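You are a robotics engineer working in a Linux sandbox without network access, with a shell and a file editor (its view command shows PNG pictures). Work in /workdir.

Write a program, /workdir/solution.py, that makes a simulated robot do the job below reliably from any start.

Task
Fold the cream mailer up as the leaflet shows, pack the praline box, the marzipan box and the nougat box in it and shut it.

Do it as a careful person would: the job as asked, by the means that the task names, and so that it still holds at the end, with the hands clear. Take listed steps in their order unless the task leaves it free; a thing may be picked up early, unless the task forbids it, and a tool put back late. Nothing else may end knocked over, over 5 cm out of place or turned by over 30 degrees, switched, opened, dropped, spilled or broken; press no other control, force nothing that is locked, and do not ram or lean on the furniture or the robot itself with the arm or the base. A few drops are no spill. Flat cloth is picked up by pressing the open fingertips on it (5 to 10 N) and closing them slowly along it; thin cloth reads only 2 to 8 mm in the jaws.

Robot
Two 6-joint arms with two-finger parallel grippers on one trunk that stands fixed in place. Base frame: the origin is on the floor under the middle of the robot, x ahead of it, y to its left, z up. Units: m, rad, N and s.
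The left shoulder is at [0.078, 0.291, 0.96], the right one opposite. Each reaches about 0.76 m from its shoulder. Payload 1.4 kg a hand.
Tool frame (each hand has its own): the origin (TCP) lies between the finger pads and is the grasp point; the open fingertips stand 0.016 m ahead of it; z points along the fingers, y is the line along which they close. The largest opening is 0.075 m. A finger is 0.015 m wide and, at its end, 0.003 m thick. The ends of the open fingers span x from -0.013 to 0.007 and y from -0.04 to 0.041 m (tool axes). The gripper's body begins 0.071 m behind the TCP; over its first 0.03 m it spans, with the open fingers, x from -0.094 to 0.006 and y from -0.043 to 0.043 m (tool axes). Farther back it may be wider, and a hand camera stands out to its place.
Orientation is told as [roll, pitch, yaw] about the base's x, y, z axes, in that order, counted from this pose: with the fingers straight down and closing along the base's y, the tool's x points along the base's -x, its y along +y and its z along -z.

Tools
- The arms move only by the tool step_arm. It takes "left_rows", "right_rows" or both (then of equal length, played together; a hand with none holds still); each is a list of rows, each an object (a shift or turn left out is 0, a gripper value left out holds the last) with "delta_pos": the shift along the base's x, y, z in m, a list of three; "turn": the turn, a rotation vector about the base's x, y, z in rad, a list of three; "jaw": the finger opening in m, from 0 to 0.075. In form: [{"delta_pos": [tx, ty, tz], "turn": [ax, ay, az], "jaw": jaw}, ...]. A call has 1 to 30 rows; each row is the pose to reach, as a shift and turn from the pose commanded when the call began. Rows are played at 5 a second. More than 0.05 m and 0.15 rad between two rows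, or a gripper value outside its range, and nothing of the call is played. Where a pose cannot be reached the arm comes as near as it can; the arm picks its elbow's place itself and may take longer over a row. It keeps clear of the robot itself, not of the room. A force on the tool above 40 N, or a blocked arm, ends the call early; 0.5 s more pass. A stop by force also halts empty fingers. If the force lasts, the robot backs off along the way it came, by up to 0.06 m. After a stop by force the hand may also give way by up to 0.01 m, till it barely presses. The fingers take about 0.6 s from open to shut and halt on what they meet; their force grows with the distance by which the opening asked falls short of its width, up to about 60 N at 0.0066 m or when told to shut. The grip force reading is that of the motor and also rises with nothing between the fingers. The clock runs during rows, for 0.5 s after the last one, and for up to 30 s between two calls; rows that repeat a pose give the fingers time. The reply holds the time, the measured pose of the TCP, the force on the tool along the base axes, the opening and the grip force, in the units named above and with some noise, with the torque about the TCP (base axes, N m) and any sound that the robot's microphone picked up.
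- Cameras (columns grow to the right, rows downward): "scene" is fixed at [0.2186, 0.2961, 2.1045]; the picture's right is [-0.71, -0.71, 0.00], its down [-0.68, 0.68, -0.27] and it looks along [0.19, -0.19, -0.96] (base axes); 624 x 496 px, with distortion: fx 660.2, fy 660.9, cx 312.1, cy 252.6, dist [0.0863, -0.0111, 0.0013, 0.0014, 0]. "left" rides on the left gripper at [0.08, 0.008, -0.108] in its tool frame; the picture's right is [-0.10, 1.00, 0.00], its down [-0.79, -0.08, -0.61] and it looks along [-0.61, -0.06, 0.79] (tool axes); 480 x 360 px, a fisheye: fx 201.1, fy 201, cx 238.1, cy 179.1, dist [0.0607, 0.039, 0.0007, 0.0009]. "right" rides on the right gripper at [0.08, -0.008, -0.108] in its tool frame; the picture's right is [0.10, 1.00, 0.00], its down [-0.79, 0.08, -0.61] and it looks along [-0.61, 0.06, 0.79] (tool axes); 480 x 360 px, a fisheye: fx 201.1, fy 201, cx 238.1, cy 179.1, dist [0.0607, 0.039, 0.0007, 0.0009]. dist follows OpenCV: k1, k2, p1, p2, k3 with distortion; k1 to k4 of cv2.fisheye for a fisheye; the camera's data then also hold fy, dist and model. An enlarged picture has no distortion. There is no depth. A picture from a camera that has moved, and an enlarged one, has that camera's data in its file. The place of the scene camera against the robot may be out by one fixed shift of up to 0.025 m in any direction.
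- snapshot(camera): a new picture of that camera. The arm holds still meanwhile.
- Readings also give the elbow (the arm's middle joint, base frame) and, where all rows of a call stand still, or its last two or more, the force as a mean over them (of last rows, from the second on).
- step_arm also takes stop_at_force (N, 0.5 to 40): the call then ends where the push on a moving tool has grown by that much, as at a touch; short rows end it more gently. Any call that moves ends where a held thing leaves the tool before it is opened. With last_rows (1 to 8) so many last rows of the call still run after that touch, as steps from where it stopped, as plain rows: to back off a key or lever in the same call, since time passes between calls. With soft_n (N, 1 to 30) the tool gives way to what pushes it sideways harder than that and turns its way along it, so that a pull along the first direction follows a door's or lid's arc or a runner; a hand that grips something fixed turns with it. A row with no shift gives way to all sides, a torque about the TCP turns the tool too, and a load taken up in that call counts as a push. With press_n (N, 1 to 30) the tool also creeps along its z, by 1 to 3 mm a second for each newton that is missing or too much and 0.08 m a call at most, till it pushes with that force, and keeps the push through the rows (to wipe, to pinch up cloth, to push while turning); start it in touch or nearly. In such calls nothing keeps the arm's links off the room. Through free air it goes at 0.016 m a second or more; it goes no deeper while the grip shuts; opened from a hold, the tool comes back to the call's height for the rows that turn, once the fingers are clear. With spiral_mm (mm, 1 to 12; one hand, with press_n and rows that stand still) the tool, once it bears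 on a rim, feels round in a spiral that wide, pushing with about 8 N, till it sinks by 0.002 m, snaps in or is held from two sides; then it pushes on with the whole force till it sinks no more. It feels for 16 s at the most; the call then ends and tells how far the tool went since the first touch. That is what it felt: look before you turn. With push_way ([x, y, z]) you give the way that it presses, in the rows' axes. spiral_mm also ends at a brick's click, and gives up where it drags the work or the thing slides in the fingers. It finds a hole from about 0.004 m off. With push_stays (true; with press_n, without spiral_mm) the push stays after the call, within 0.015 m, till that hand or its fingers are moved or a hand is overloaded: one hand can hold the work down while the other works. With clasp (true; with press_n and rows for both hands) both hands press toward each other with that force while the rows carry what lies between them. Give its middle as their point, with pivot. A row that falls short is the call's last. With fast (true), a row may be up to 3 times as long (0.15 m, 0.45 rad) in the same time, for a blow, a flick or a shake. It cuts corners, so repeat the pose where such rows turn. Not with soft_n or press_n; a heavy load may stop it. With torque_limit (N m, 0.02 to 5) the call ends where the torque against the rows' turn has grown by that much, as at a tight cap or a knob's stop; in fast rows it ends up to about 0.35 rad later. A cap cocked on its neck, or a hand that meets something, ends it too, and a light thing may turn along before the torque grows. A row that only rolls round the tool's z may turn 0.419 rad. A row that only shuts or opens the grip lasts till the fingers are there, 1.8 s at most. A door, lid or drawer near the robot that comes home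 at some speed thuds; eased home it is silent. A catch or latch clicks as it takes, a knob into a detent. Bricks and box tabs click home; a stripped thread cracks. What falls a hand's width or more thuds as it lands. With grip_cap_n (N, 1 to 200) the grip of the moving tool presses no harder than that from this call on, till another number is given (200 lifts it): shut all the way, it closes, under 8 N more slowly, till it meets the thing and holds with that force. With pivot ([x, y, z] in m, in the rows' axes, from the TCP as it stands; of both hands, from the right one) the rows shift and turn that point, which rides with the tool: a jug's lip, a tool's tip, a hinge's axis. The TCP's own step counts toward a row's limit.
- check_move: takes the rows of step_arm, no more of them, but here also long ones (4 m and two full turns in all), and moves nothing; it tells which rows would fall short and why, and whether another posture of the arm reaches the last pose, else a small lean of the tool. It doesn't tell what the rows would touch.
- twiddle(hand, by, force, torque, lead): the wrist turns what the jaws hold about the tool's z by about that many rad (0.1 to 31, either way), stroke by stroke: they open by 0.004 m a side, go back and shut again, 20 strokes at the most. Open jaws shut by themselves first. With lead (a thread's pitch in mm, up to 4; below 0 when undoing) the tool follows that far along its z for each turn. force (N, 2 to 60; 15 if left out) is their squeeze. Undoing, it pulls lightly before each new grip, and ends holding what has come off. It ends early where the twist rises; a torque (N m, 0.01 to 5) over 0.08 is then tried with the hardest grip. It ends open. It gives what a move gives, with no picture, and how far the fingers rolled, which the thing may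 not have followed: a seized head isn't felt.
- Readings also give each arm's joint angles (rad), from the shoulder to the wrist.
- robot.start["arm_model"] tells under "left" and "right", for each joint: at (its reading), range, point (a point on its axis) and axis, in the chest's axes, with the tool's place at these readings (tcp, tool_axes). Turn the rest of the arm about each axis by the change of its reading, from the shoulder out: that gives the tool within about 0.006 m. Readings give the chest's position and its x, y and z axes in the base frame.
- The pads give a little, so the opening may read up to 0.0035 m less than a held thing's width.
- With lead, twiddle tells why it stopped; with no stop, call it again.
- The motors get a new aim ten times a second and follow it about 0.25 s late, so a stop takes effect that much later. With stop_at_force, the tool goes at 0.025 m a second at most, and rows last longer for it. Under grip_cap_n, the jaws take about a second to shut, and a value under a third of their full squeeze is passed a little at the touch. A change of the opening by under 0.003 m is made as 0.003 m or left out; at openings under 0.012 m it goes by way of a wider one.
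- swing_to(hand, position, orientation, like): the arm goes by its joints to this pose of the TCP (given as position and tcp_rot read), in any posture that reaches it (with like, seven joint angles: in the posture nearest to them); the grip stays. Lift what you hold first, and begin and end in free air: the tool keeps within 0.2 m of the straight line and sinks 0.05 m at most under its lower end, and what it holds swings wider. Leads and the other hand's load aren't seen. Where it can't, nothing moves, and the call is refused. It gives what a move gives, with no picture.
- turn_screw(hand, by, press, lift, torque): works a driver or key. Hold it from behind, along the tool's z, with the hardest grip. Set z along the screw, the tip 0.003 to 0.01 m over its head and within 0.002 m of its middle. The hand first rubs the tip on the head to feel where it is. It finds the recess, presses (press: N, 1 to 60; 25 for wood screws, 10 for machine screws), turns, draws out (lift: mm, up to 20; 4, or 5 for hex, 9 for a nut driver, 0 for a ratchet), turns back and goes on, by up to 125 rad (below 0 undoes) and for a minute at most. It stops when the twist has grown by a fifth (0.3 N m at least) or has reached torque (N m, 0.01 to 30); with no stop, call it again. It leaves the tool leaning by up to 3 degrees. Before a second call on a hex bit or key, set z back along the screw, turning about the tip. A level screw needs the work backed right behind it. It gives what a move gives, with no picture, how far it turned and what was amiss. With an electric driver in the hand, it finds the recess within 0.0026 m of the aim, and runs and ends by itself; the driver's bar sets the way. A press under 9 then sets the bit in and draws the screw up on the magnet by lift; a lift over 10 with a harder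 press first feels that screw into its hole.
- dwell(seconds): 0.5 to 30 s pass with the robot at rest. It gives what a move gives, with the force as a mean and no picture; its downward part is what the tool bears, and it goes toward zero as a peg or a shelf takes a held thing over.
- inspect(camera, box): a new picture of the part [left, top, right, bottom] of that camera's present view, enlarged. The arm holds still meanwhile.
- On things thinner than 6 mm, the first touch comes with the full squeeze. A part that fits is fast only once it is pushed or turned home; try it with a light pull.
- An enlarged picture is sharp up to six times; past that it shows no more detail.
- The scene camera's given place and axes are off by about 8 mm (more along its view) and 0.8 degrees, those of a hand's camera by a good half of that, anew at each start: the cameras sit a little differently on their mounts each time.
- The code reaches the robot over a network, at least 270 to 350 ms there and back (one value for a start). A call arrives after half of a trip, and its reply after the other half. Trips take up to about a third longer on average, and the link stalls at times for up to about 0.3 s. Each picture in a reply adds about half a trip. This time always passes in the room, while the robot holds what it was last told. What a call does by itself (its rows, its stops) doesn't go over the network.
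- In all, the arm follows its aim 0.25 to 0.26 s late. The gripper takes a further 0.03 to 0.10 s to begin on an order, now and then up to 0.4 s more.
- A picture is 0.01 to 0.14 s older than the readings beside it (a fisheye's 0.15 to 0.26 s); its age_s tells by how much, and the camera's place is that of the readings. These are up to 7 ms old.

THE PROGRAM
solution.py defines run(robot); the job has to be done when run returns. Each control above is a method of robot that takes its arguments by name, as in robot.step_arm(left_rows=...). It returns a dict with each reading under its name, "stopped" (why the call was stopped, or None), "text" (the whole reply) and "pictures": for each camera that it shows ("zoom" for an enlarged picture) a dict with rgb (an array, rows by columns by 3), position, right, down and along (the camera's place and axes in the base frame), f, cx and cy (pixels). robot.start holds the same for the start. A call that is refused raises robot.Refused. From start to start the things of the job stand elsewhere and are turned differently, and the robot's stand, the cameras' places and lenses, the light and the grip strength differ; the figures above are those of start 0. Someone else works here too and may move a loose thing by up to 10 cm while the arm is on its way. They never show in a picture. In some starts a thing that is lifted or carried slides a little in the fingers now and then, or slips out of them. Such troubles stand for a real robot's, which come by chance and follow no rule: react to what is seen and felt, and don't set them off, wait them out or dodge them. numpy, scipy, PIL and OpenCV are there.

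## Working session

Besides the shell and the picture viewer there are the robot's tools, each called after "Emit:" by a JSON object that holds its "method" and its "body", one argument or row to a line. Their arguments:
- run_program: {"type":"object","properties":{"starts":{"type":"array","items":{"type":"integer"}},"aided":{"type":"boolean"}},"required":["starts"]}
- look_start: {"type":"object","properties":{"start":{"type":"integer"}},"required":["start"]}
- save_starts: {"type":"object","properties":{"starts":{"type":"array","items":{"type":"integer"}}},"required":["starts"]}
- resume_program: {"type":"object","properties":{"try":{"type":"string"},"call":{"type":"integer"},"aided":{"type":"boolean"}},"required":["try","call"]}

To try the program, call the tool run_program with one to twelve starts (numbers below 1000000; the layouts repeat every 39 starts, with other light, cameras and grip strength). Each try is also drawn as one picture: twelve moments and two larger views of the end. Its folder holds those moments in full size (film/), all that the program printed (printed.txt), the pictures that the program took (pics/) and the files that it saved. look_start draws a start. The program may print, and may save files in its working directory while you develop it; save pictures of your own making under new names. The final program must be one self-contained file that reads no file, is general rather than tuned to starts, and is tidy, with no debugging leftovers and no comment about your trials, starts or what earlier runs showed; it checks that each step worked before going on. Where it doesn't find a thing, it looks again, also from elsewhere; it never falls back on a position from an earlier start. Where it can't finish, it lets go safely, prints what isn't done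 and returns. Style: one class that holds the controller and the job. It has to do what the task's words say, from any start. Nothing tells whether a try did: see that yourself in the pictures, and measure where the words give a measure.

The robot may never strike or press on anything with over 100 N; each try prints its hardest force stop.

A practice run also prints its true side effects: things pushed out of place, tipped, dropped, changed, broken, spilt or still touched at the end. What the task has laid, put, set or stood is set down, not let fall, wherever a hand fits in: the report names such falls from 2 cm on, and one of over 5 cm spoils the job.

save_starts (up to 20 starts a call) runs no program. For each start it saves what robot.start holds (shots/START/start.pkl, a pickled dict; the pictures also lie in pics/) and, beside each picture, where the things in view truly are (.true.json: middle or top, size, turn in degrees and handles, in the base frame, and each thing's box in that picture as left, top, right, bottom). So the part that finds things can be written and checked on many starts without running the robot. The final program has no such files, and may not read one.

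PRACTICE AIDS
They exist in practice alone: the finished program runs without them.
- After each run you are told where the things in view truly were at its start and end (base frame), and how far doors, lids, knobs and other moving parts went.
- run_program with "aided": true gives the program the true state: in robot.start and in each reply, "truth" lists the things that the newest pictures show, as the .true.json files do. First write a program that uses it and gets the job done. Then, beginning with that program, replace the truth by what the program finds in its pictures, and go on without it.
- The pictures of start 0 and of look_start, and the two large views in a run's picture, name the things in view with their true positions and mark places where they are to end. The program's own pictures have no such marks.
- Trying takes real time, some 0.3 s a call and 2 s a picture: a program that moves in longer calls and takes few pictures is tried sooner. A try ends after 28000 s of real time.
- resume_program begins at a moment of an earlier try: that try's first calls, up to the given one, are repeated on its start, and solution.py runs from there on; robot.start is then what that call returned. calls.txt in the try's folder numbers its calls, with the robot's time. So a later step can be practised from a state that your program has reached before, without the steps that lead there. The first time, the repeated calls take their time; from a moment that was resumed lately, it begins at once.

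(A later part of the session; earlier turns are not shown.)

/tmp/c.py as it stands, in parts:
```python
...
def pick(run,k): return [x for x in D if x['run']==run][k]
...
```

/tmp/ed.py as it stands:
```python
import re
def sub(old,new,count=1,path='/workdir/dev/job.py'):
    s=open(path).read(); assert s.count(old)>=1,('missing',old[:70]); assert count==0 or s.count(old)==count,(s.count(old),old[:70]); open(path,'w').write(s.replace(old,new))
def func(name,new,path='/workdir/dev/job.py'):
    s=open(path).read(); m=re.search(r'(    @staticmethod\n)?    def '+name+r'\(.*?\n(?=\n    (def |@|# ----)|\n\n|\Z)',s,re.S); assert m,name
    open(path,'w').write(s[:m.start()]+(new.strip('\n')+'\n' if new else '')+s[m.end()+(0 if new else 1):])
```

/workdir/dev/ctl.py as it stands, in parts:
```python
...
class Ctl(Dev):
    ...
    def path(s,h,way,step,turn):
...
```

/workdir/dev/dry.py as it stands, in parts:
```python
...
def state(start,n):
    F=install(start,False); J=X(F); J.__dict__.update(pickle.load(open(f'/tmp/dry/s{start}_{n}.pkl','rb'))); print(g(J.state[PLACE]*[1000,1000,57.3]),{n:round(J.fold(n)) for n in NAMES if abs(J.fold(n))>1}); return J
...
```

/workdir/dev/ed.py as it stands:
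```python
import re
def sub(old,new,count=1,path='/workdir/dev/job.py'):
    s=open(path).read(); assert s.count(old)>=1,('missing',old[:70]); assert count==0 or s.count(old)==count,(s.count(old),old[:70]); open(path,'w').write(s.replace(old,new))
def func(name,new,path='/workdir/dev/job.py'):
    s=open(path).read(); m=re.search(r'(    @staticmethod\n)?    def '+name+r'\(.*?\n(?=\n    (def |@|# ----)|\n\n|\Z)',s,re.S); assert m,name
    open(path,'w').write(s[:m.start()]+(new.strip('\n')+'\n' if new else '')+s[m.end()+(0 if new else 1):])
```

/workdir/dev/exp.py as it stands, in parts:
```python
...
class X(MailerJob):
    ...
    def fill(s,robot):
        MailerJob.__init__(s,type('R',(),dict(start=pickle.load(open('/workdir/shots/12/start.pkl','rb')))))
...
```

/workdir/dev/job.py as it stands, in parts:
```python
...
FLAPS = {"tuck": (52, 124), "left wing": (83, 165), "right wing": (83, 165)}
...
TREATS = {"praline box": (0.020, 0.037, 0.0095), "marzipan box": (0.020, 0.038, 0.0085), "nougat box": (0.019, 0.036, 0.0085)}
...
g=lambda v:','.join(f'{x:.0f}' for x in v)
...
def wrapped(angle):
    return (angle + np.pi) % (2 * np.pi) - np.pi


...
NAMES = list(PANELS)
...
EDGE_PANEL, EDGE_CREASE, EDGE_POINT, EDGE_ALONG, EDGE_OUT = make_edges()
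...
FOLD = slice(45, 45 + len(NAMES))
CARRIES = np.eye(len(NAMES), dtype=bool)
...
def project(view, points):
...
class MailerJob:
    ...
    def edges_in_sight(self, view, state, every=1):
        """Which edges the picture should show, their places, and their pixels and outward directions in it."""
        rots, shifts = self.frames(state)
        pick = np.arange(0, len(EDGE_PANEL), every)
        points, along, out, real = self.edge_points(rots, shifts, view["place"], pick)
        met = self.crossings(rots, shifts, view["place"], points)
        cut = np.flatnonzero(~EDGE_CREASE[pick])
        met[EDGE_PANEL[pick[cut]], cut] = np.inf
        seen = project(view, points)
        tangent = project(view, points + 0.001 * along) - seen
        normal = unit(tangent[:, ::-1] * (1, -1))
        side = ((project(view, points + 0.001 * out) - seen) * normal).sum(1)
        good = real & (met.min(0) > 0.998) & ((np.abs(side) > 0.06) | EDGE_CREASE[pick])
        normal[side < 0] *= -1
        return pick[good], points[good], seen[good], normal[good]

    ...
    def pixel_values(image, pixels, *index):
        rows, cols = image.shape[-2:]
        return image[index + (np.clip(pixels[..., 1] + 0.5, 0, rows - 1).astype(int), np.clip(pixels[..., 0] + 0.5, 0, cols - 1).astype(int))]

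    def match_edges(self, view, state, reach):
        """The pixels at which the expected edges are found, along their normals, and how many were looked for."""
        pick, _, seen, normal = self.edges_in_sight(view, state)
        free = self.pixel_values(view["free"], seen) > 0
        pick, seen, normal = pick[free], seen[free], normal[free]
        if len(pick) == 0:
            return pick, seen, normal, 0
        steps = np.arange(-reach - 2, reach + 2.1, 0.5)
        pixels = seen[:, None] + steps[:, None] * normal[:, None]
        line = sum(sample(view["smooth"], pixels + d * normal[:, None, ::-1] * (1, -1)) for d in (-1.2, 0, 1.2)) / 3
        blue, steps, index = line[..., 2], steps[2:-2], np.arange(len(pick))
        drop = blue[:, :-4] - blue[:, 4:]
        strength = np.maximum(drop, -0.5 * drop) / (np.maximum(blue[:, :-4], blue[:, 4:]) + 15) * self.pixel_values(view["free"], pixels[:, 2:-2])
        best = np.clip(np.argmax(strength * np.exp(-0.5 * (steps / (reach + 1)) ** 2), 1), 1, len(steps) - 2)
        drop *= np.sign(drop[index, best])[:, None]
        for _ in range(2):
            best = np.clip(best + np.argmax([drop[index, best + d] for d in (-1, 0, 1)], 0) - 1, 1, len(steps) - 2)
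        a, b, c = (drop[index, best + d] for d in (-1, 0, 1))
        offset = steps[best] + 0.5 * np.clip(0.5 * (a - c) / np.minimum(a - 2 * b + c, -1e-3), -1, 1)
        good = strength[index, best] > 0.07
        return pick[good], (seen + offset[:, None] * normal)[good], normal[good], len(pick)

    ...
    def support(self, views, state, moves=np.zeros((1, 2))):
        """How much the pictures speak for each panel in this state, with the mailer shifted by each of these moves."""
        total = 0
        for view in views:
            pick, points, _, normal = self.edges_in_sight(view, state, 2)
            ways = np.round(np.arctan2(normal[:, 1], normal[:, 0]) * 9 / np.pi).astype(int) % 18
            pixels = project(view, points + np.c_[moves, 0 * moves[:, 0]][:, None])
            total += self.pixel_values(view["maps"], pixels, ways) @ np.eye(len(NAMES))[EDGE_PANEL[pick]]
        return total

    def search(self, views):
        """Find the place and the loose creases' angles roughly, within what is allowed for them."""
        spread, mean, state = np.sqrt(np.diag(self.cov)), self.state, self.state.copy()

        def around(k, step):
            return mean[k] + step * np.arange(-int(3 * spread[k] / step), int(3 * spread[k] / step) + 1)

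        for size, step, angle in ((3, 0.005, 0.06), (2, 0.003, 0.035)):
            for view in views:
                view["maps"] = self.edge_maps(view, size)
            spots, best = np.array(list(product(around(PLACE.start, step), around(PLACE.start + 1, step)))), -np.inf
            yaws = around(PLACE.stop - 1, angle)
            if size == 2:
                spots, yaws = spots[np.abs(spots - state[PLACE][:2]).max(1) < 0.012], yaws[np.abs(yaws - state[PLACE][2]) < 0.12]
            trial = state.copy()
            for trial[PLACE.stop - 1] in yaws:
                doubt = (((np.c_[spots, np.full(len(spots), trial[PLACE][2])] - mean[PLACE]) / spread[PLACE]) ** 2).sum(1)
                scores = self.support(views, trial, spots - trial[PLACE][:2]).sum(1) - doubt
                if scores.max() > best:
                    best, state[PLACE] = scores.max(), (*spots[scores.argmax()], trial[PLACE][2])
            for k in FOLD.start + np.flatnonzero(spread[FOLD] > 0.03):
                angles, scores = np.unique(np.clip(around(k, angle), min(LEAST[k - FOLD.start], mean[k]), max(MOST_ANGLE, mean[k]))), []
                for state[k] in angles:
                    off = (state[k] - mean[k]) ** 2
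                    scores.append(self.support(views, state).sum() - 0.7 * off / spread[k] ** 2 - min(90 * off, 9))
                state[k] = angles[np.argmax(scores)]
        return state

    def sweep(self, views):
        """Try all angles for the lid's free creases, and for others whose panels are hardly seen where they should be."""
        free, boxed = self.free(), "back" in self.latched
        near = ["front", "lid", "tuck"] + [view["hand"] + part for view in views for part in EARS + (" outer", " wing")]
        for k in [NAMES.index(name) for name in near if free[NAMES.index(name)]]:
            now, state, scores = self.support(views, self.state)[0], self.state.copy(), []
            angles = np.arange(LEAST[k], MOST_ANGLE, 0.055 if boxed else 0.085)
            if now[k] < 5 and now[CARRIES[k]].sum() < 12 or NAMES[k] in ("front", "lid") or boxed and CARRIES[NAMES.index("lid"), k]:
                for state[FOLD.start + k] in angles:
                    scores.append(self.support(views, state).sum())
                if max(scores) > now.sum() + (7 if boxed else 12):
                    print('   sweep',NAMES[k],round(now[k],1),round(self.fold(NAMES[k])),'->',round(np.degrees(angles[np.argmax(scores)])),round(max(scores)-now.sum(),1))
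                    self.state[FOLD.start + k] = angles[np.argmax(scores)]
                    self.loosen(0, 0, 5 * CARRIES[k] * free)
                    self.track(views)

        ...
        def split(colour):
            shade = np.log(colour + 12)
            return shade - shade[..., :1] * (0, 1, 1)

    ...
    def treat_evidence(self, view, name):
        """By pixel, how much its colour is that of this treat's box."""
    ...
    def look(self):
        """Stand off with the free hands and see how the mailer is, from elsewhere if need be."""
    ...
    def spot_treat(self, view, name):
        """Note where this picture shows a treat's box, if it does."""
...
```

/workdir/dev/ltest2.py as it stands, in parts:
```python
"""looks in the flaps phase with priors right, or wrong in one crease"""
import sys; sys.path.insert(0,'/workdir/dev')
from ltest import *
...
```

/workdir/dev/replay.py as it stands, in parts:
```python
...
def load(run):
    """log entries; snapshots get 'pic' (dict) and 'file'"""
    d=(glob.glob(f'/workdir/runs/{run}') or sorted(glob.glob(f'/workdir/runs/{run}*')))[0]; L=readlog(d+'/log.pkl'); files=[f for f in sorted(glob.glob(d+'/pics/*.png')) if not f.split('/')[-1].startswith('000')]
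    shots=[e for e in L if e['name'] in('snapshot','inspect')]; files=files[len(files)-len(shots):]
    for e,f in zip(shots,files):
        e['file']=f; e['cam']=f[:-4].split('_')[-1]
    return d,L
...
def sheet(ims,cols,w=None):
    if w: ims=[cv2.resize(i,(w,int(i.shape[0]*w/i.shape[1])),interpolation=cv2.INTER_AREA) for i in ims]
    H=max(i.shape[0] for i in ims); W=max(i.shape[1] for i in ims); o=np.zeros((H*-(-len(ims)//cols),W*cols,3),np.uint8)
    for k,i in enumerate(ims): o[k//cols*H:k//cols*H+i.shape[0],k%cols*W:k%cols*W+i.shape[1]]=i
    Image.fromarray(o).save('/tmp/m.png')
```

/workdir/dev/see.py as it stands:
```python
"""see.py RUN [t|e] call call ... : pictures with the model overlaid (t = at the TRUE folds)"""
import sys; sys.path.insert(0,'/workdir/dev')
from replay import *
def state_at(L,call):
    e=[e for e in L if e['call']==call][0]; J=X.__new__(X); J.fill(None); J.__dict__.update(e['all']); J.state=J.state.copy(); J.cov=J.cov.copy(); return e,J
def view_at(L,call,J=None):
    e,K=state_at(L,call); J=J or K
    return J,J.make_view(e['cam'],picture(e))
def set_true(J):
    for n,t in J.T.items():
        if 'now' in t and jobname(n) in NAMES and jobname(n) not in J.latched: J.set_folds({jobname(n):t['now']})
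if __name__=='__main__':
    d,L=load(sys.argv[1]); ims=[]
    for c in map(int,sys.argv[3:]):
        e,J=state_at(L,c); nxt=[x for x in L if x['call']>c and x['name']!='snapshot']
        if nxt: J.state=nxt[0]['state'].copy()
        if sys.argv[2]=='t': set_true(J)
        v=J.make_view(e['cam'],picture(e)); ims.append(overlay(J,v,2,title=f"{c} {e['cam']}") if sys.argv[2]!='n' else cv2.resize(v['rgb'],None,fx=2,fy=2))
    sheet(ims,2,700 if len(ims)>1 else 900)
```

```bash
cd /workdir; export OMP_NUM_THREADS=1; python3 - <<'EOF'
import sys; sys.path.insert(0,'/workdir/dev')
from ed import *
sub('''"""Which edges the picture should show, their places, and their pixels and outward directions in it."""''','''"""Which edges the picture should show: their places, their pixels and outward directions, and how broad their panels look."""''')
sub("""        good = real & (met.min(0) > 0.998) & ((np.abs(side) > 0.06) | EDGE_CREASE[pick])
        normal[side < 0] *= -1
        return pick[good], points[good], seen[good], normal[good]""","""        breadth = np.where(EDGE_CREASE[pick], 1, np.abs(side))
        good = real & (met.min(0) > 0.998) & (breadth > 0.06)
        normal[side < 0] *= -1
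        return pick[good], points[good], seen[good], normal[good], breadth[good]""")
sub("pick, _, seen, normal = self.edges_in_sight(view, state)","pick, _, seen, normal, _ = self.edges_in_sight(view, state)")
sub("pick, points, _, normal = self.edges_in_sight(view, state, 2)","pick, points, _, normal, breadth = self.edges_in_sight(view, state, 2)")
sub("""total += self.pixel_values(view["maps"], pixels, ways) @""","""total += self.pixel_values(view["maps"], pixels, ways) * np.minimum(breadth / 0.25, 1) @""")
EOF
grep -n "edges_in_sight" dev/*.py | grep -v "^dev/job"; sed -i 's/pick,\s*\(\w*\),\s*\(\w*\),\s*\(\w*\)=J.edges_in_sight/pick,\1,\2,\3,_=J.edges_in_sight/' dev/replay.py; time python3 dev/ltest2.py
```

```text
dev/replay.py:20:    pts=J.edges_in_sight(v,J.state if state is None else state)[1]
242 start24 548 Lright wing right wing:T94 p13 e62
244 start24 560 Lright wing right wing:T94 p9 e62
246 start24 572 Lright wing right wing:T94 p27 e63
248 start24 584 Lright wing right wing:T94 p27 e62
445 start5 473 g+left wing left wing:T90 p91 e105
451 start5 521 L+left wing left wing:T90 p85 e68
451 start5 521 Ltuck lid:T82 p85 e41 left wing:T90 p85 e103 tuck:T97 p19 e68
451 start5 521 Lleft wing left wing:T90 p19 e74
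451 start5 521 Lright wing right wing:T112 p19 e74
{'g': (0, 38), 'L': (0, 32), 'Ltuck': (1, 32), 'Lleft wing': (1, 32), 'Lright wing': (5, 32), 'g+tuck': (0, 18), 'L+tuck': (0, 22), 'L+left wing': (1, 22), 'g+left wing': (1, 13), 'L+right wing': (0, 7), 'g+right wing': (0, 8)}
{'lid': [-1, 2, 2, 2, 2, -1, 1, 1, 0, 1, 1, 1, 1, 1, 2, 1, 0, 0, 0, 0, 0, 0, 0, 2, 1, 2, -1, 1, 1, 1, 1, 1], 'left wing': [1, 1, 0, 1, 0, 0, 0, 0, 0, 0, 0, 0, 0, 0, 1, 0, -5, 0, 0, 0, 0, 0], 'tuck': [-5, -1, -5, -1, -5, -4, -3, -5, -5, -5, -3, -4, -4, -4, -5, -3, -10, -1, -1, -3, -1, -1], 'right wing': [-3, -2, 2, 3, 2, 0, 0, 1, 0, 0, 0, 11, -1, 3]}
real	1m53.424s
user	3m24.855s
sys	0m4.493s
```

```bash
cd /workdir; export OMP_NUM_THREADS=1; python3 dev/ltest.py 'not e["tag"].startswith(("fold","shut")) and e["run"] not in ("068_start12","068_start37")' v > /tmp/l_new.txt 2>&1; diff <(cut -d' ' -f1-3,4- /tmp/l_old.txt | sed -E 's/ 0\.[0-9]+ / /; s/ e-?[0-9]+//g') <(cat /tmp/l_new.txt| sed -E 's/ 0\.[0-9]+ / /; s/ e-?[0-9]+//g') | head -30; echo; cut -c1-150 /tmp/l_new.txt | awk 'NR%3==0'
```

```text
0a1
> 97 start15 140 raising the back w LOOK l left back ear:T-14 p-38 right back ear:T-14 p-38 lid:T-22 p-31
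2,4c3,4
< 187 start24 181 raising the back w LOOK l lid:T-21 p-31
< 214 start24 354 rolling the left s LOOK l left outer:T90 p90
< 300 start33 64 raising the wing LOOK lr left outer:T0 p-0
---
> 121 start15 302 rolling the left s LOOK l left outer:T90 p90
> 187 start24 181 raising the back w LOOK l left back ear:T-15 p-38 lid:T-21 p-31 right back ear:T-15 p-38
6a7
> 310 start33 143 raising the back w LOOK l left back ear:T-15 p-38 right back ear:T-15 p-38
22d22
< 344 start33 375 packing the pralin LOOK rl right wing:T-19 p-0
28d27
< 350 start33 425 packing the marzip LOOK rl right wing:T-19 p-1
30,31c29,30
< 353 start33 451 packing the nougat LOOK rl right wing:T-20 p-2
< 513 start9 116 raising the back w LOOK l back:T76 p91 lid:T-16 p-31
---
> 471 start7 188 turning the right  LOOK r right back ear:T30 p87
> 513 start9 116 raising the back w LOOK l back:T76 p91 lid:T-16 p-31 right back ear:T-10 p-38
34,38c33
< 416 {'look right front ear': 1, 'look lid': 2, 'look left outer': 4, 'look right wing': 12, 'glance right wing': 14, 'look back': 1} cpu 0.7
< 
< real	2m33.222s
< user	4m33.134s
< sys	0m7.923s
---
> 416 {'look left back ear': 3, 'look right back ear': 5, 'look lid': 3, 'look right front ear': 1, 'look left outer': 3, 'look right wing': 9, 'glance right wing': 14, 'look back': 1} cpu 0.6

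121 start15 302 rolling the left s LOOK l 0.64 left outer:T90 p90 e79
302 start33 77 raising the wing LOOK lr 0.89 left outer:T0 p-38 e-25
322 start33 221 turning the right  gl r 0.69 right wing:T-31 p-2 e-2
326 start33 247 rolling the right  gl r 0.84 right wing:T-31 p-2 e-2
332 start33 289 holding the front  LOOK l 0.79 right wing:T-12 p2 e2
338 start33 332 pressing the left  LOOK rl 0.79 right wing:T-12 p1 e1
341 start33 350 packing the pralin gl r 0.76 right wing:T-12 p-0 e-0
346 start33 398 packing the marzip gl r 0.73 right wing:T-19 p-1 e-1
349 start33 421 packing the marzip gl r 0.70 right wing:T-19 p-1 e-1
513 start9 116 raising the back w LOOK l 0.70 back:T76 p91 e87 lid:T-16 p-31 e-32 right back ear:T-10 p-38 e-28
416 {'look left back ear': 3, 'look right back ear': 5, 'look lid': 3, 'look right front ear': 1, 'look left outer': 3, 'look right wing': 9, 'glance 
```

```bash
cd /workdir; export OMP_NUM_THREADS=1; python3 - <<'EOF'
import sys; sys.path.insert(0,'/workdir/dev')
from ed import *
sub("""                for state[k] in angles:
                    off = (state[k] - mean[k]) ** 2
                    scores.append(self.support(views, state).sum() - 0.7 * off / spread[k] ** 2 - min(90 * off, 9))
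""","""                trust = 9 * (NAMES[k - FOLD.start] in FLAPS and "back" in self.latched)
                for state[k] in angles:
                    off = (state[k] - mean[k]) ** 2
                    scores.append(self.support(views, state).sum() - 0.7 * off / spread[k] ** 2 - min(90 * off, trust))
""")
sub("or boxed and CARRIES[NAMES.index(\"lid\"), k]:","or boxed and NAMES[k] in FLAPS:")
EOF
python3 dev/ltest.py 'not e["tag"].startswith(("fold","shut")) and e["run"] not in ("068_start12","068_start37","068_start33")' v > /tmp/l_new.txt 2>&1; cut -c1-150 /tmp/l_new.txt; grep -v start33 /tmp/l_old.txt | cut -c1-150 | head -5
```

```text
113 start15 248 rolling the right  LOOK r 0.74 right front ear:T90 p78 e80
121 start15 302 rolling the left s LOOK l 0.64 left outer:T90 p90 e79
187 start24 181 raising the back w LOOK l 0.80 left back ear:T-15 p-38 e-26 lid:T-21 p-31 e-30
513 start9 116 raising the back w LOOK l 0.71 back:T76 p91 e87 lid:T-16 p-31 e-32
525 start9 191 turning the right  gl r 0.74 right wing:T-18 p-2 e-2
527 start9 201 rolling the right  gl r 0.53 right wing:T-18 p-2 e-2
362 {'look right front ear': 1, 'look left outer': 1, 'look left back ear': 1, 'look lid': 2, 'look back': 1, 'glance right wing': 2} cpu 0.6
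113 start15 248 rolling the right  LOOK r 0.73 right front ear:T90 p78 e80
187 start24 181 raising the back w LOOK l 0.82 lid:T-21 p-31 e-30
214 start24 354 rolling the left s LOOK l 0.74 left outer:T90 p90 e80
513 start9 116 raising the back w LOOK l 0.70 back:T76 p91 e87 lid:T-16 p-31 e-32
525 start9 191 turning the right  gl r 0.74 right wing:T-18 p-2 e-2
```

```bash
cd /workdir; export OMP_NUM_THREADS=1; cat > dev/ttest.py <<'EOF'
import sys; sys.path.insert(0,'/workdir/dev')
from see import *
import copy, multiprocessing, io, contextlib
D=pickle.load(open('/tmp/tdata.pkl','rb'))
def job_of(e):
    J=X.__new__(X); J.fill(None); J.__dict__.update(copy.deepcopy(e['J'])); v=dict(e['view']); v['smooth']=cv2.GaussianBlur(v['rgb'].astype(np.float32),(0,0),0.7); return J,v
def one(i):
    e=D[i]; out=[]
    for n in TREATS:
        J,v=job_of(e)
        if n in J.packed: continue
        o=io.StringIO()
        with contextlib.redirect_stdout(o): ok=J.spot_treat(v,n)
        t=e['all'].get(n); err=None
        if t is None: continue
        if ok: c,y,_=J.blocks[n]; err=np.r_[(c-t['centre'])[:2]*1000,np.degrees(wrapped(2*(y-np.radians(t['yaw'])))/2)]
        out.append((i,n,n in e['T'],ok,err,o.getvalue()))
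    return out
if __name__=='__main__':
    cv2.setNumThreads(1)
    with multiprocessing.Pool(2) as p: R=sum(p.map(one,range(len(D))),[])
    for n in TREATS:
        r=[x for x in R if x[1]==n]; vis=[x for x in r if x[2]]; E=np.array([x[4] for x in vis if x[3]]); d=np.hypot(*E[:,:2].T)
        print(n,'visible',len(vis),'found',len(E),'err pct',np.percentile(d,(50,90,99)).round(1),'yaw',np.percentile(abs(E[:,2]),(50,90,99)).round(1))
        print('  missed',[f"{x[0]}:{D[x[0]]['run'].split('start')[1]}:{x[5].strip()[4:]}" for x in vis if not x[3]])
        print('  off',[f"{x[0]}:{D[x[0]]['run'].split('start')[1]}:{x[5].strip()[4:]}:{g(x[4])}{'' if x[2] else 'X'}" for x in r if x[3] and (np.hypot(*x[4][:2])>11 or abs(x[4][2])>7)])
EOF
time python3 dev/ttest.py
```

```text
praline box visible 144 found 127 err pct [ 7.  15.3 38.2] yaw [ 0.6  2.2 37.5]
  missed ['3:12:0.10/0.48', '19:12:0.12/0.52', '51:7:0.39/0.27', '72:12:0.14/0.48', '76:12:0.34/0.47', '116:12:0.11/0.44', '120:12:0.35/0.46', '131:15:0.28/0.31', '136:15:0.25/0.29', '141:15:0.28/0.30', '146:15:0.28/0.30', '158:24:0.39/0.28', '159:24:0.38/0.30', '182:28:0.44/0.28', '208:33:0.30/0.46', '211:33:0.44/0.36', '238:7:0.37/0.38']
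  off ['2:0:0.96/0.71:-13,-5,0', '11:19:0.58/0.31:-12,13,34', '13:19:0.58/0.34:-2,5,9', '14:19:0.60/0.41:-4,15,13X', '28:23:0.69/0.32:3,6,8X', '36:28:0.55/0.47:-118,-371,84', '38:5:0.50/0.31:28,3,39X', '50:7:0.60/0.47:6,-25,-3', '52:7:0.67/0.47:-5,-19,0', '57:0:0.96/0.71:-13,-5,0', '91:5:0.52/0.31:28,2,39X', '97:0:0.96/0.68:-13,-4,0', '103:0:0.75/0.48:-7,-8,-0', '123:15:0.87/0.60:-6,35,-0', '124:15:0.96/0.70:2,24,-0', '125:15:0.76/0.63:-2,39,-0', '126:15:0.90/0.72:6,27,-1', '127:15:0.70/0.65:-13,-7,-1', '128:15:0.97/0.65:-15,-2,0', '129:15:0.83/0.65:-15,1,-0', '130:15:0.96/0.69:-14,-3,0', '132:15:0.83/0.65:-14,-0,-1', '133:15:0.91/0.53:-14,2,-0', '134:15:0.73/0.50:-14,1,-0', '135:15:0.95/0.71:-12,-4,-1', '137:15:0.82/0.65:-14,-0,-1', '138:15:0.92/0.55:-14,0,-0', '139:15:0.78/0.49:-18,-4,10', '140:15:0.95/0.70:-11,-5,-1', '142:15:0.82/0.65:-13,-1,-1', '143:15:0.91/0.53:-14,1,-0', '144:15:0.77/0.53:-12,0,-0', '145:15:0.96/0.72:-11,-5,-0', '147:15:0.83/0.66:-13,-1,-1', '149:19:0.50/0.53:28,-4,10X', '152:19:0.57/0.31:-12,11,39', '221:37:0.45/0.77:1,-11,-2X', '222:5:0.53/0.31:29,2,39X', '223:5:0.46/0.31:-17,96,6X', '237:7:0.60/0.47:6,-25,-2', '239:7:0.72/0.45:-5,-19,-1']
marzipan box visible 172 found 168 err pct [ 8.2 26.3 43.9] yaw [0.6 2.  3.7]
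  missed ['131:15:0.23/0.26', '136:15:0.20/0.25', '141:15:0.23/0.27', '146:15:0.21/0.25']
  off ['0:0:0.66/0.58:-12,12,-2X', '2:0:0.98/0.79:-15,-6,0', '3:12:0.87/0.77:13,21,1', '4:12:0.71/0.71:24,11,0', '7:19:0.99/0.58:31,-16,4', '8:19:0.96/0.49:34,-22,3', '10:19:0.85/0.51:23,-21,2', '16:0:0.66/0.59:-12,12,-2X', '19:12:0.87/0.80:13,20,2', '20:12:0.66/0.70:25,11,0', '23:23:0.67/0.74:-1,-19,4X', '25:23:0.98/0.85:11,4,1', '27:23:0.96/0.83:11,5,0', '29:23:0.88/0.82:12,5,0', '30:23:0.98/0.74:10,8,1', '31:23:0.97/0.85:12,4,0', '32:23:0.91/0.43:8,13,-1', '38:5:0.93/0.62:33,-11,3', '39:5:0.92/0.54:43,-21,5X', '47:5:0.58/0.31:4,-10,0', '50:7:0.93/0.61:8,-30,-2', '51:7:0.95/0.53:21,-47,-4', '52:7:0.54/0.61:-4,-19,-2X', '55:0:0.66/0.57:-12,11,-2X', '57:0:0.98/0.79:-14,-6,0', '72:12:0.89/0.79:13,20,1', '73:12:0.69/0.70:25,11,0', '75:12:0.75/0.56:-12,1,-1', '91:5:0.95/0.63:33,-11,3', '92:5:0.89/0.55:42,-20,6X', '93:5:0.51/0.55:32,-17,1X', '95:0:0.66/0.61:-12,12,-2X', '97:0:0.98/0.79:-14,-5,0', '101:0:0.89/0.62:-12,-1,-1', '103:0:0.93/0.53:-11,-3,-1', '104:0:0.96/0.72:-11,1,1', '105:0:0.89/0.61:-12,0,2', '107:0:0.92/0.55:-11,-3,1', '108:0:0.92/0.55:-13,1,2', '116:12:0.87/0.78:13,20,2', '117:12:0.67/0.68:25,11,-1', '119:12:0.77/0.56:-11,1,-2', '123:15:0.94/0.64:-9,39,1', '124:15:0.95/0.74:-3,27,1X', '125:15:0.96/0.73:-5,43,1X', '126:15:0.82/0.76:0,30,0X', '127:15:0.99/0.81:-12,-6,-1', '128:15:0.83/0.80:-14,-2,-0X', '129:15:0.99/0.86:-13,1,-1', '130:15:0.98/0.86:-12,-2,0', '132:15:1.00/0.86:-12,0,-1', '133:15:0.97/0.78:-13,3,0', '134:15:0.94/0.84:-12,2,-0', '135:15:0.99/0.87:-11,-4,-0', '137:15:1.00/0.86:-12,-0,-1', '138:15:0.97/0.80:-13,1,0', '139:15:0.93/0.83:-12,1,-0', '140:15:0.99/0.86:-10,-4,-1', '142:15:1.00/0.86:-12,-0,-1', '143:15:0.97/0.79:-12,1,0', '144:15:0.93/0.83:-12,2,-0',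 '145:15:0.99/0.87:-10,-4,-0', '147:15:1.00/0.85:-11,-0,-1', '148:19:0.99/0.58:31,-16,3', '149:19:0.96/0.49:29,-13,3', '151:19:0.84/0.51:28,-19,3', '157:19:0.49/0.61:14,-12,1X', '159:24:0.89/0.49:-10,5,-2', '182:28:0.85/0.42:-2,12,-1', '187:28:0.84/0.41:-2,12,-1', '208:33:0.85/0.45:-3,-21,-1X', '221:37:0.98/0.84:0,-12,-1', '222:5:0.94/0.60:34,-12,3', '223:5:0.88/0.54:43,-20,6X', '224:5:0.52/0.54:33,-17,1X', '237:7:0.93/0.60:8,-30,-2', '238:7:0.94/0.51:21,-47,-4', '239:7:0.55/0.62:-4,-19,-2X', '243:7:0.94/0.48:11,4,1']
nougat box visible 168 found 159 err pct [ 8.4 21.4 35. ] yaw [0.8 1.8 5.2]
  missed ['131:15:0.36/0.12', '136:15:0.32/0.15', '141:15:0.35/0.17', '146:15:0.35/0.19', '195:3:0.29/0.18', '197:3:0.28/0.18', '201:3:0.29/0.18', '205:3:0.35/0.32', '243:7:0.32/0.24']
  off ['0:0:0.86/0.82:-9,9,-2', '2:0:0.85/0.84:-15,-7,-1', '3:12:0.83/0.79:12,18,1', '4:12:0.63/0.71:22,5,1', '7:19:0.84/0.73:22,-10,1', '8:19:0.79/0.69:23,-11,1', '9:19:0.69/0.70:11,-11,0', '10:19:0.82/0.73:17,-14,1', '16:0:0.86/0.82:-9,9,-2', '19:12:0.81/0.79:13,17,1', '20:12:0.57/0.70:23,5,1', '23:23:0.94/0.81:0,-13,4', '25:23:0.85/0.82:12,3,0', '26:23:0.89/0.84:10,7,0', '27:23:0.91/0.82:11,4,0', '29:23:0.91/0.80:12,4,1', '30:23:0.87/0.82:11,7,0', '31:23:0.88/0.83:12,3,1', '32:23:0.69/0.81:10,10,-1X', '38:5:0.92/0.77:24,-12,4', '39:5:0.74/0.67:32,-16,6', '55:0:0.86/0.82:-9,9,-2', '57:0:0.85/0.85:-15,-7,-1', '72:12:0.83/0.79:13,17,1', '73:12:0.62/0.71:23,5,1', '75:12:0.88/0.82:-11,1,-0', '91:5:0.92/0.77:24,-12,5', '92:5:0.77/0.69:31,-16,6', '93:5:0.84/0.85:19,-8,3', '95:0:0.86/0.82:-9,9,-2', '97:0:0.85/0.84:-15,-6,-1', '103:0:0.74/0.82:-12,-3,-1X', '104:0:0.86/0.84:-12,1,-1', '105:0:0.82/0.84:-12,-1,-1', '107:0:0.75/0.82:-11,-4,-1X', '108:0:0.80/0.83:-12,-2,-1X', '116:12:0.84/0.81:12,18,-0', '117:12:0.58/0.70:23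,5,1', '127:15:0.92/0.79:-14,-6,-1', '129:15:0.94/0.84:-13,0,-0', '130:15:0.58/0.81:-12,-3,-1', '132:15:0.94/0.85:-12,-1,-0', '133:15:0.82/0.84:-13,2,-0X', '134:15:0.83/0.84:-13,1,-1', '135:15:0.64/0.80:-11,-4,-1', '137:15:0.94/0.85:-12,-1,-0', '138:15:0.82/0.84:-13,0,-1X', '139:15:0.84/0.84:-13,1,-1', '140:15:0.59/0.80:-11,-4,-1', '142:15:0.94/0.85:-12,-1,-0', '143:15:0.83/0.84:-13,1,-0X', '144:15:0.84/0.84:-13,1,-1', '145:15:0.60/0.81:-11,-4,-1', '147:15:0.94/0.84:-12,-1,-0', '148:19:0.84/0.72:22,-10,1', '149:19:0.79/0.70:23,-10,1', '150:19:0.67/0.69:11,-11,0', '151:19:0.82/0.74:18,-14,1', '174:24:0.91/0.63:7,9,-1', '208:33:0.58/0.66:-15,-7,-13X', '221:37:0.90/0.83:-1,-13,-1', '222:5:0.92/0.78:24,-12,5', '223:5:0.76/0.69:32,-15,5', '224:5:0.85/0.85:19,-8,3']
real	1m31.530s
user	2m58.123s
sys	0m1.954s
```

```bash
cd /workdir; cat > /tmp/v.py <<'EOF'
import sys; sys.path.insert(0,'/workdir/dev')
from ttest import *
ims=[]
for i in map(int,sys.argv[2:]):
    J,v=job_of(D[i]); im=v['rgb'].copy(); cv2.putText(im,f"{i} {D[i]['run']}",(5,15),0,0.5,(255,255,0)); ims.append(im)
    if sys.argv[1]!='n':
        ev=np.stack([J.treat_evidence(v,n) for n in TREATS],-1); ims.append(np.uint8(255*ev[...,[1,2,0]]*v['free'][...,None]))
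sheet(ims,4,400)
EOF
python3 /tmp/v.py e 131 3 51 158 182 208 238 11
```

```text
(no output)
```

View /tmp/m.png

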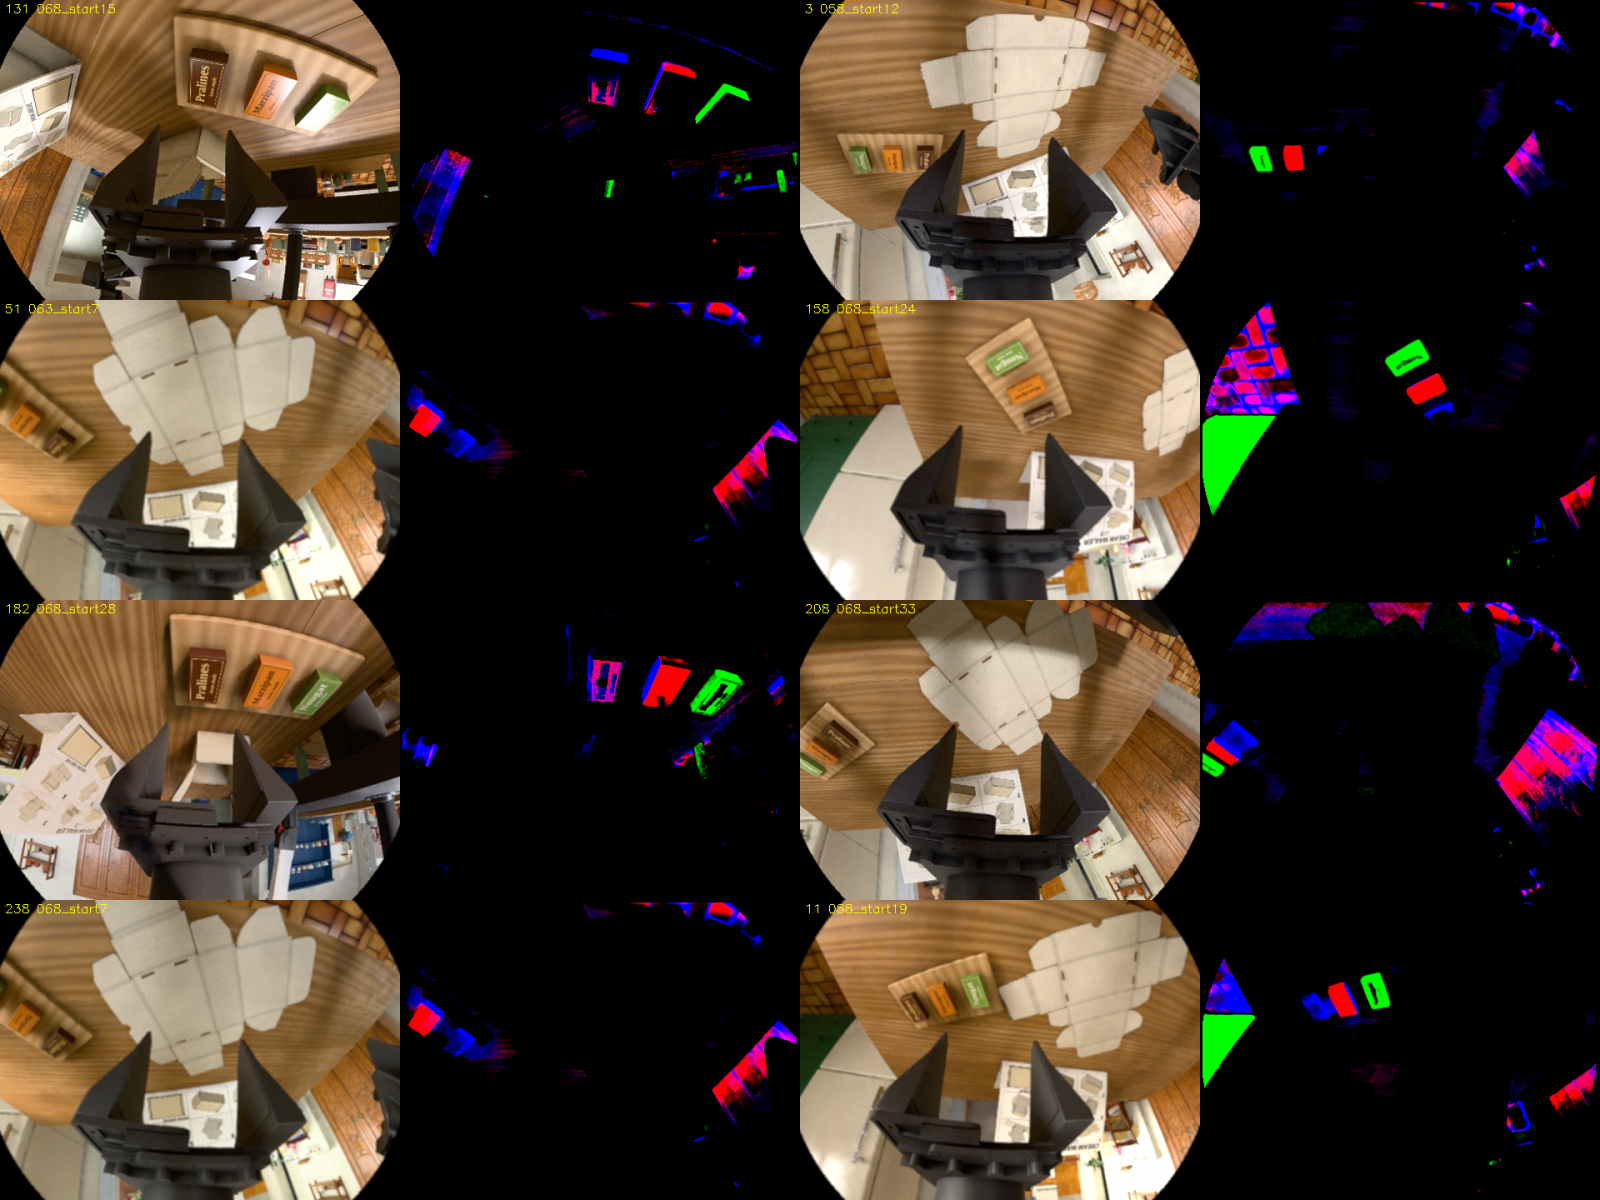

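```bash
cd /workdir; python3 - <<'EOF'
import pickle
D=pickle.load(open('/tmp/tdata.pkl','rb'))
print(D[131]['T']['praline box'], len(D))
EOF
cat shots/3/pics/000_right.true.json | head -c 600
```

```text
{'name': 'praline box', 'centre': [0.534, -0.048, 0.739], 'size': [0.04, 0.074, 0.019], 'yaw': -138.0, 'tilt': 0, 'foot_top_z': [0.73, 0.749]} 251
{"time_s": 0.0, "things": [{"name": "cream mailer", "centre": [0.276, 0.195, 0.721], "size": [0.176, 0.108, 0.003], "yaw": -80.0, "tilt": 0, "foot_top_z": [0.72, 0.723], "box": [378, 55, 477, 134]}, {"name": "praline box", "centre": [0.364, -0.24, 0.739], "size": [0.04, 0.074, 0.019], "yaw": 131.0, "tilt": 0, "foot_top_z": [0.73, 0.749], "box": [162, 65, 217, 123]}, {"name": "cream mailer inside", "top": [0.28, 0.196, 0.723], "size": [0.132, 0.081], "yaw": -80.0}, {"name": "marzipan box", "centre": [0.313, -0.181, 0.738], "size": [0.04, 0.076, 0.017], "yaw": 131.0, "tilt": 0, "foot_top_z": [0.
```

```bash
cd /workdir; cat > /tmp/v.py <<'EOF'
import sys; sys.path.insert(0,'/workdir/dev')
from ttest import *
ims=[]
for i in map(int,sys.argv[1:]):
    J,v=job_of(D[i]); im=v['rgb']; c=project(v,np.array(D[i]['all']['marzipan box']['centre'] if 'marzipan box' in D[i]['T'] else list(D[i]['T'].values())[0]['centre'])).astype(int)
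    x=np.clip(c[0]-125,0,230); y=np.clip(c[1]-70,0,220); ims.append(cv2.resize(im[y:y+140,x:x+250],None,fx=3,fy=3,interpolation=cv2.INTER_CUBIC))
sheet(ims,2,750)
EOF
python3 /tmp/v.py 131 182 103 149; python3 - <<'EOF'
import pickle
D=pickle.load(open('/tmp/tdata.pkl','rb'))
print([(i,e['run'][9:],int((e['view']['place'][2]-.74)*1000)) for i,e in enumerate(D) if e['tag']][:200:2])
EOF
```

```text
[(25, '23', 301), (27, '23', 303), (29, '23', 277), (31, '23', 304), (42, '5', 308), (44, '5', 309), (46, '5', 308), (48, '5', 310), (58, '0', 309), (60, '0', 262), (62, '0', 311), (64, '0', 268), (66, '0', 286), (68, '0', 313), (70, '0', 286), (84, '28', 312), (86, '28', 313), (88, '28', 159), (90, '28', 161), (99, '0', 163), (101, '0', 266), (103, '0', 152), (105, '0', 268), (107, '0', 153), (109, '0', 312), (111, '0', 161), (113, '0', 311), (115, '0', 163), (130, '15', 288), (132, '15', 313), (134, '15', 257), (136, '15', 160), (138, '15', 268), (140, '15', 287), (142, '15', 314), (144, '15', 255), (146, '15', 162), (154, '19', 305), (156, '19', 299), (161, '24', 307), (163, '24', 307), (165, '24', 241), (167, '24', 161), (169, '24', 308), (171, '24', 157), (173, '24', 158), (175, '24', 308), (182, '28', 162), (184, '28', 268), (186, '28', 313), (188, '28', 311), (190, '28', 162), (192, '28', 161), (211, '33', 156), (213, '33', 306), (215, '33', 307), (217, '33', 304), (219, '33', 306), (227, '5', 307), (229, '5', 308), (231, '5', 308), (233, '5', 309), (235, '5', 308), (242, '7', 300), (244, '7', 300), (246, '7', 301)]
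```

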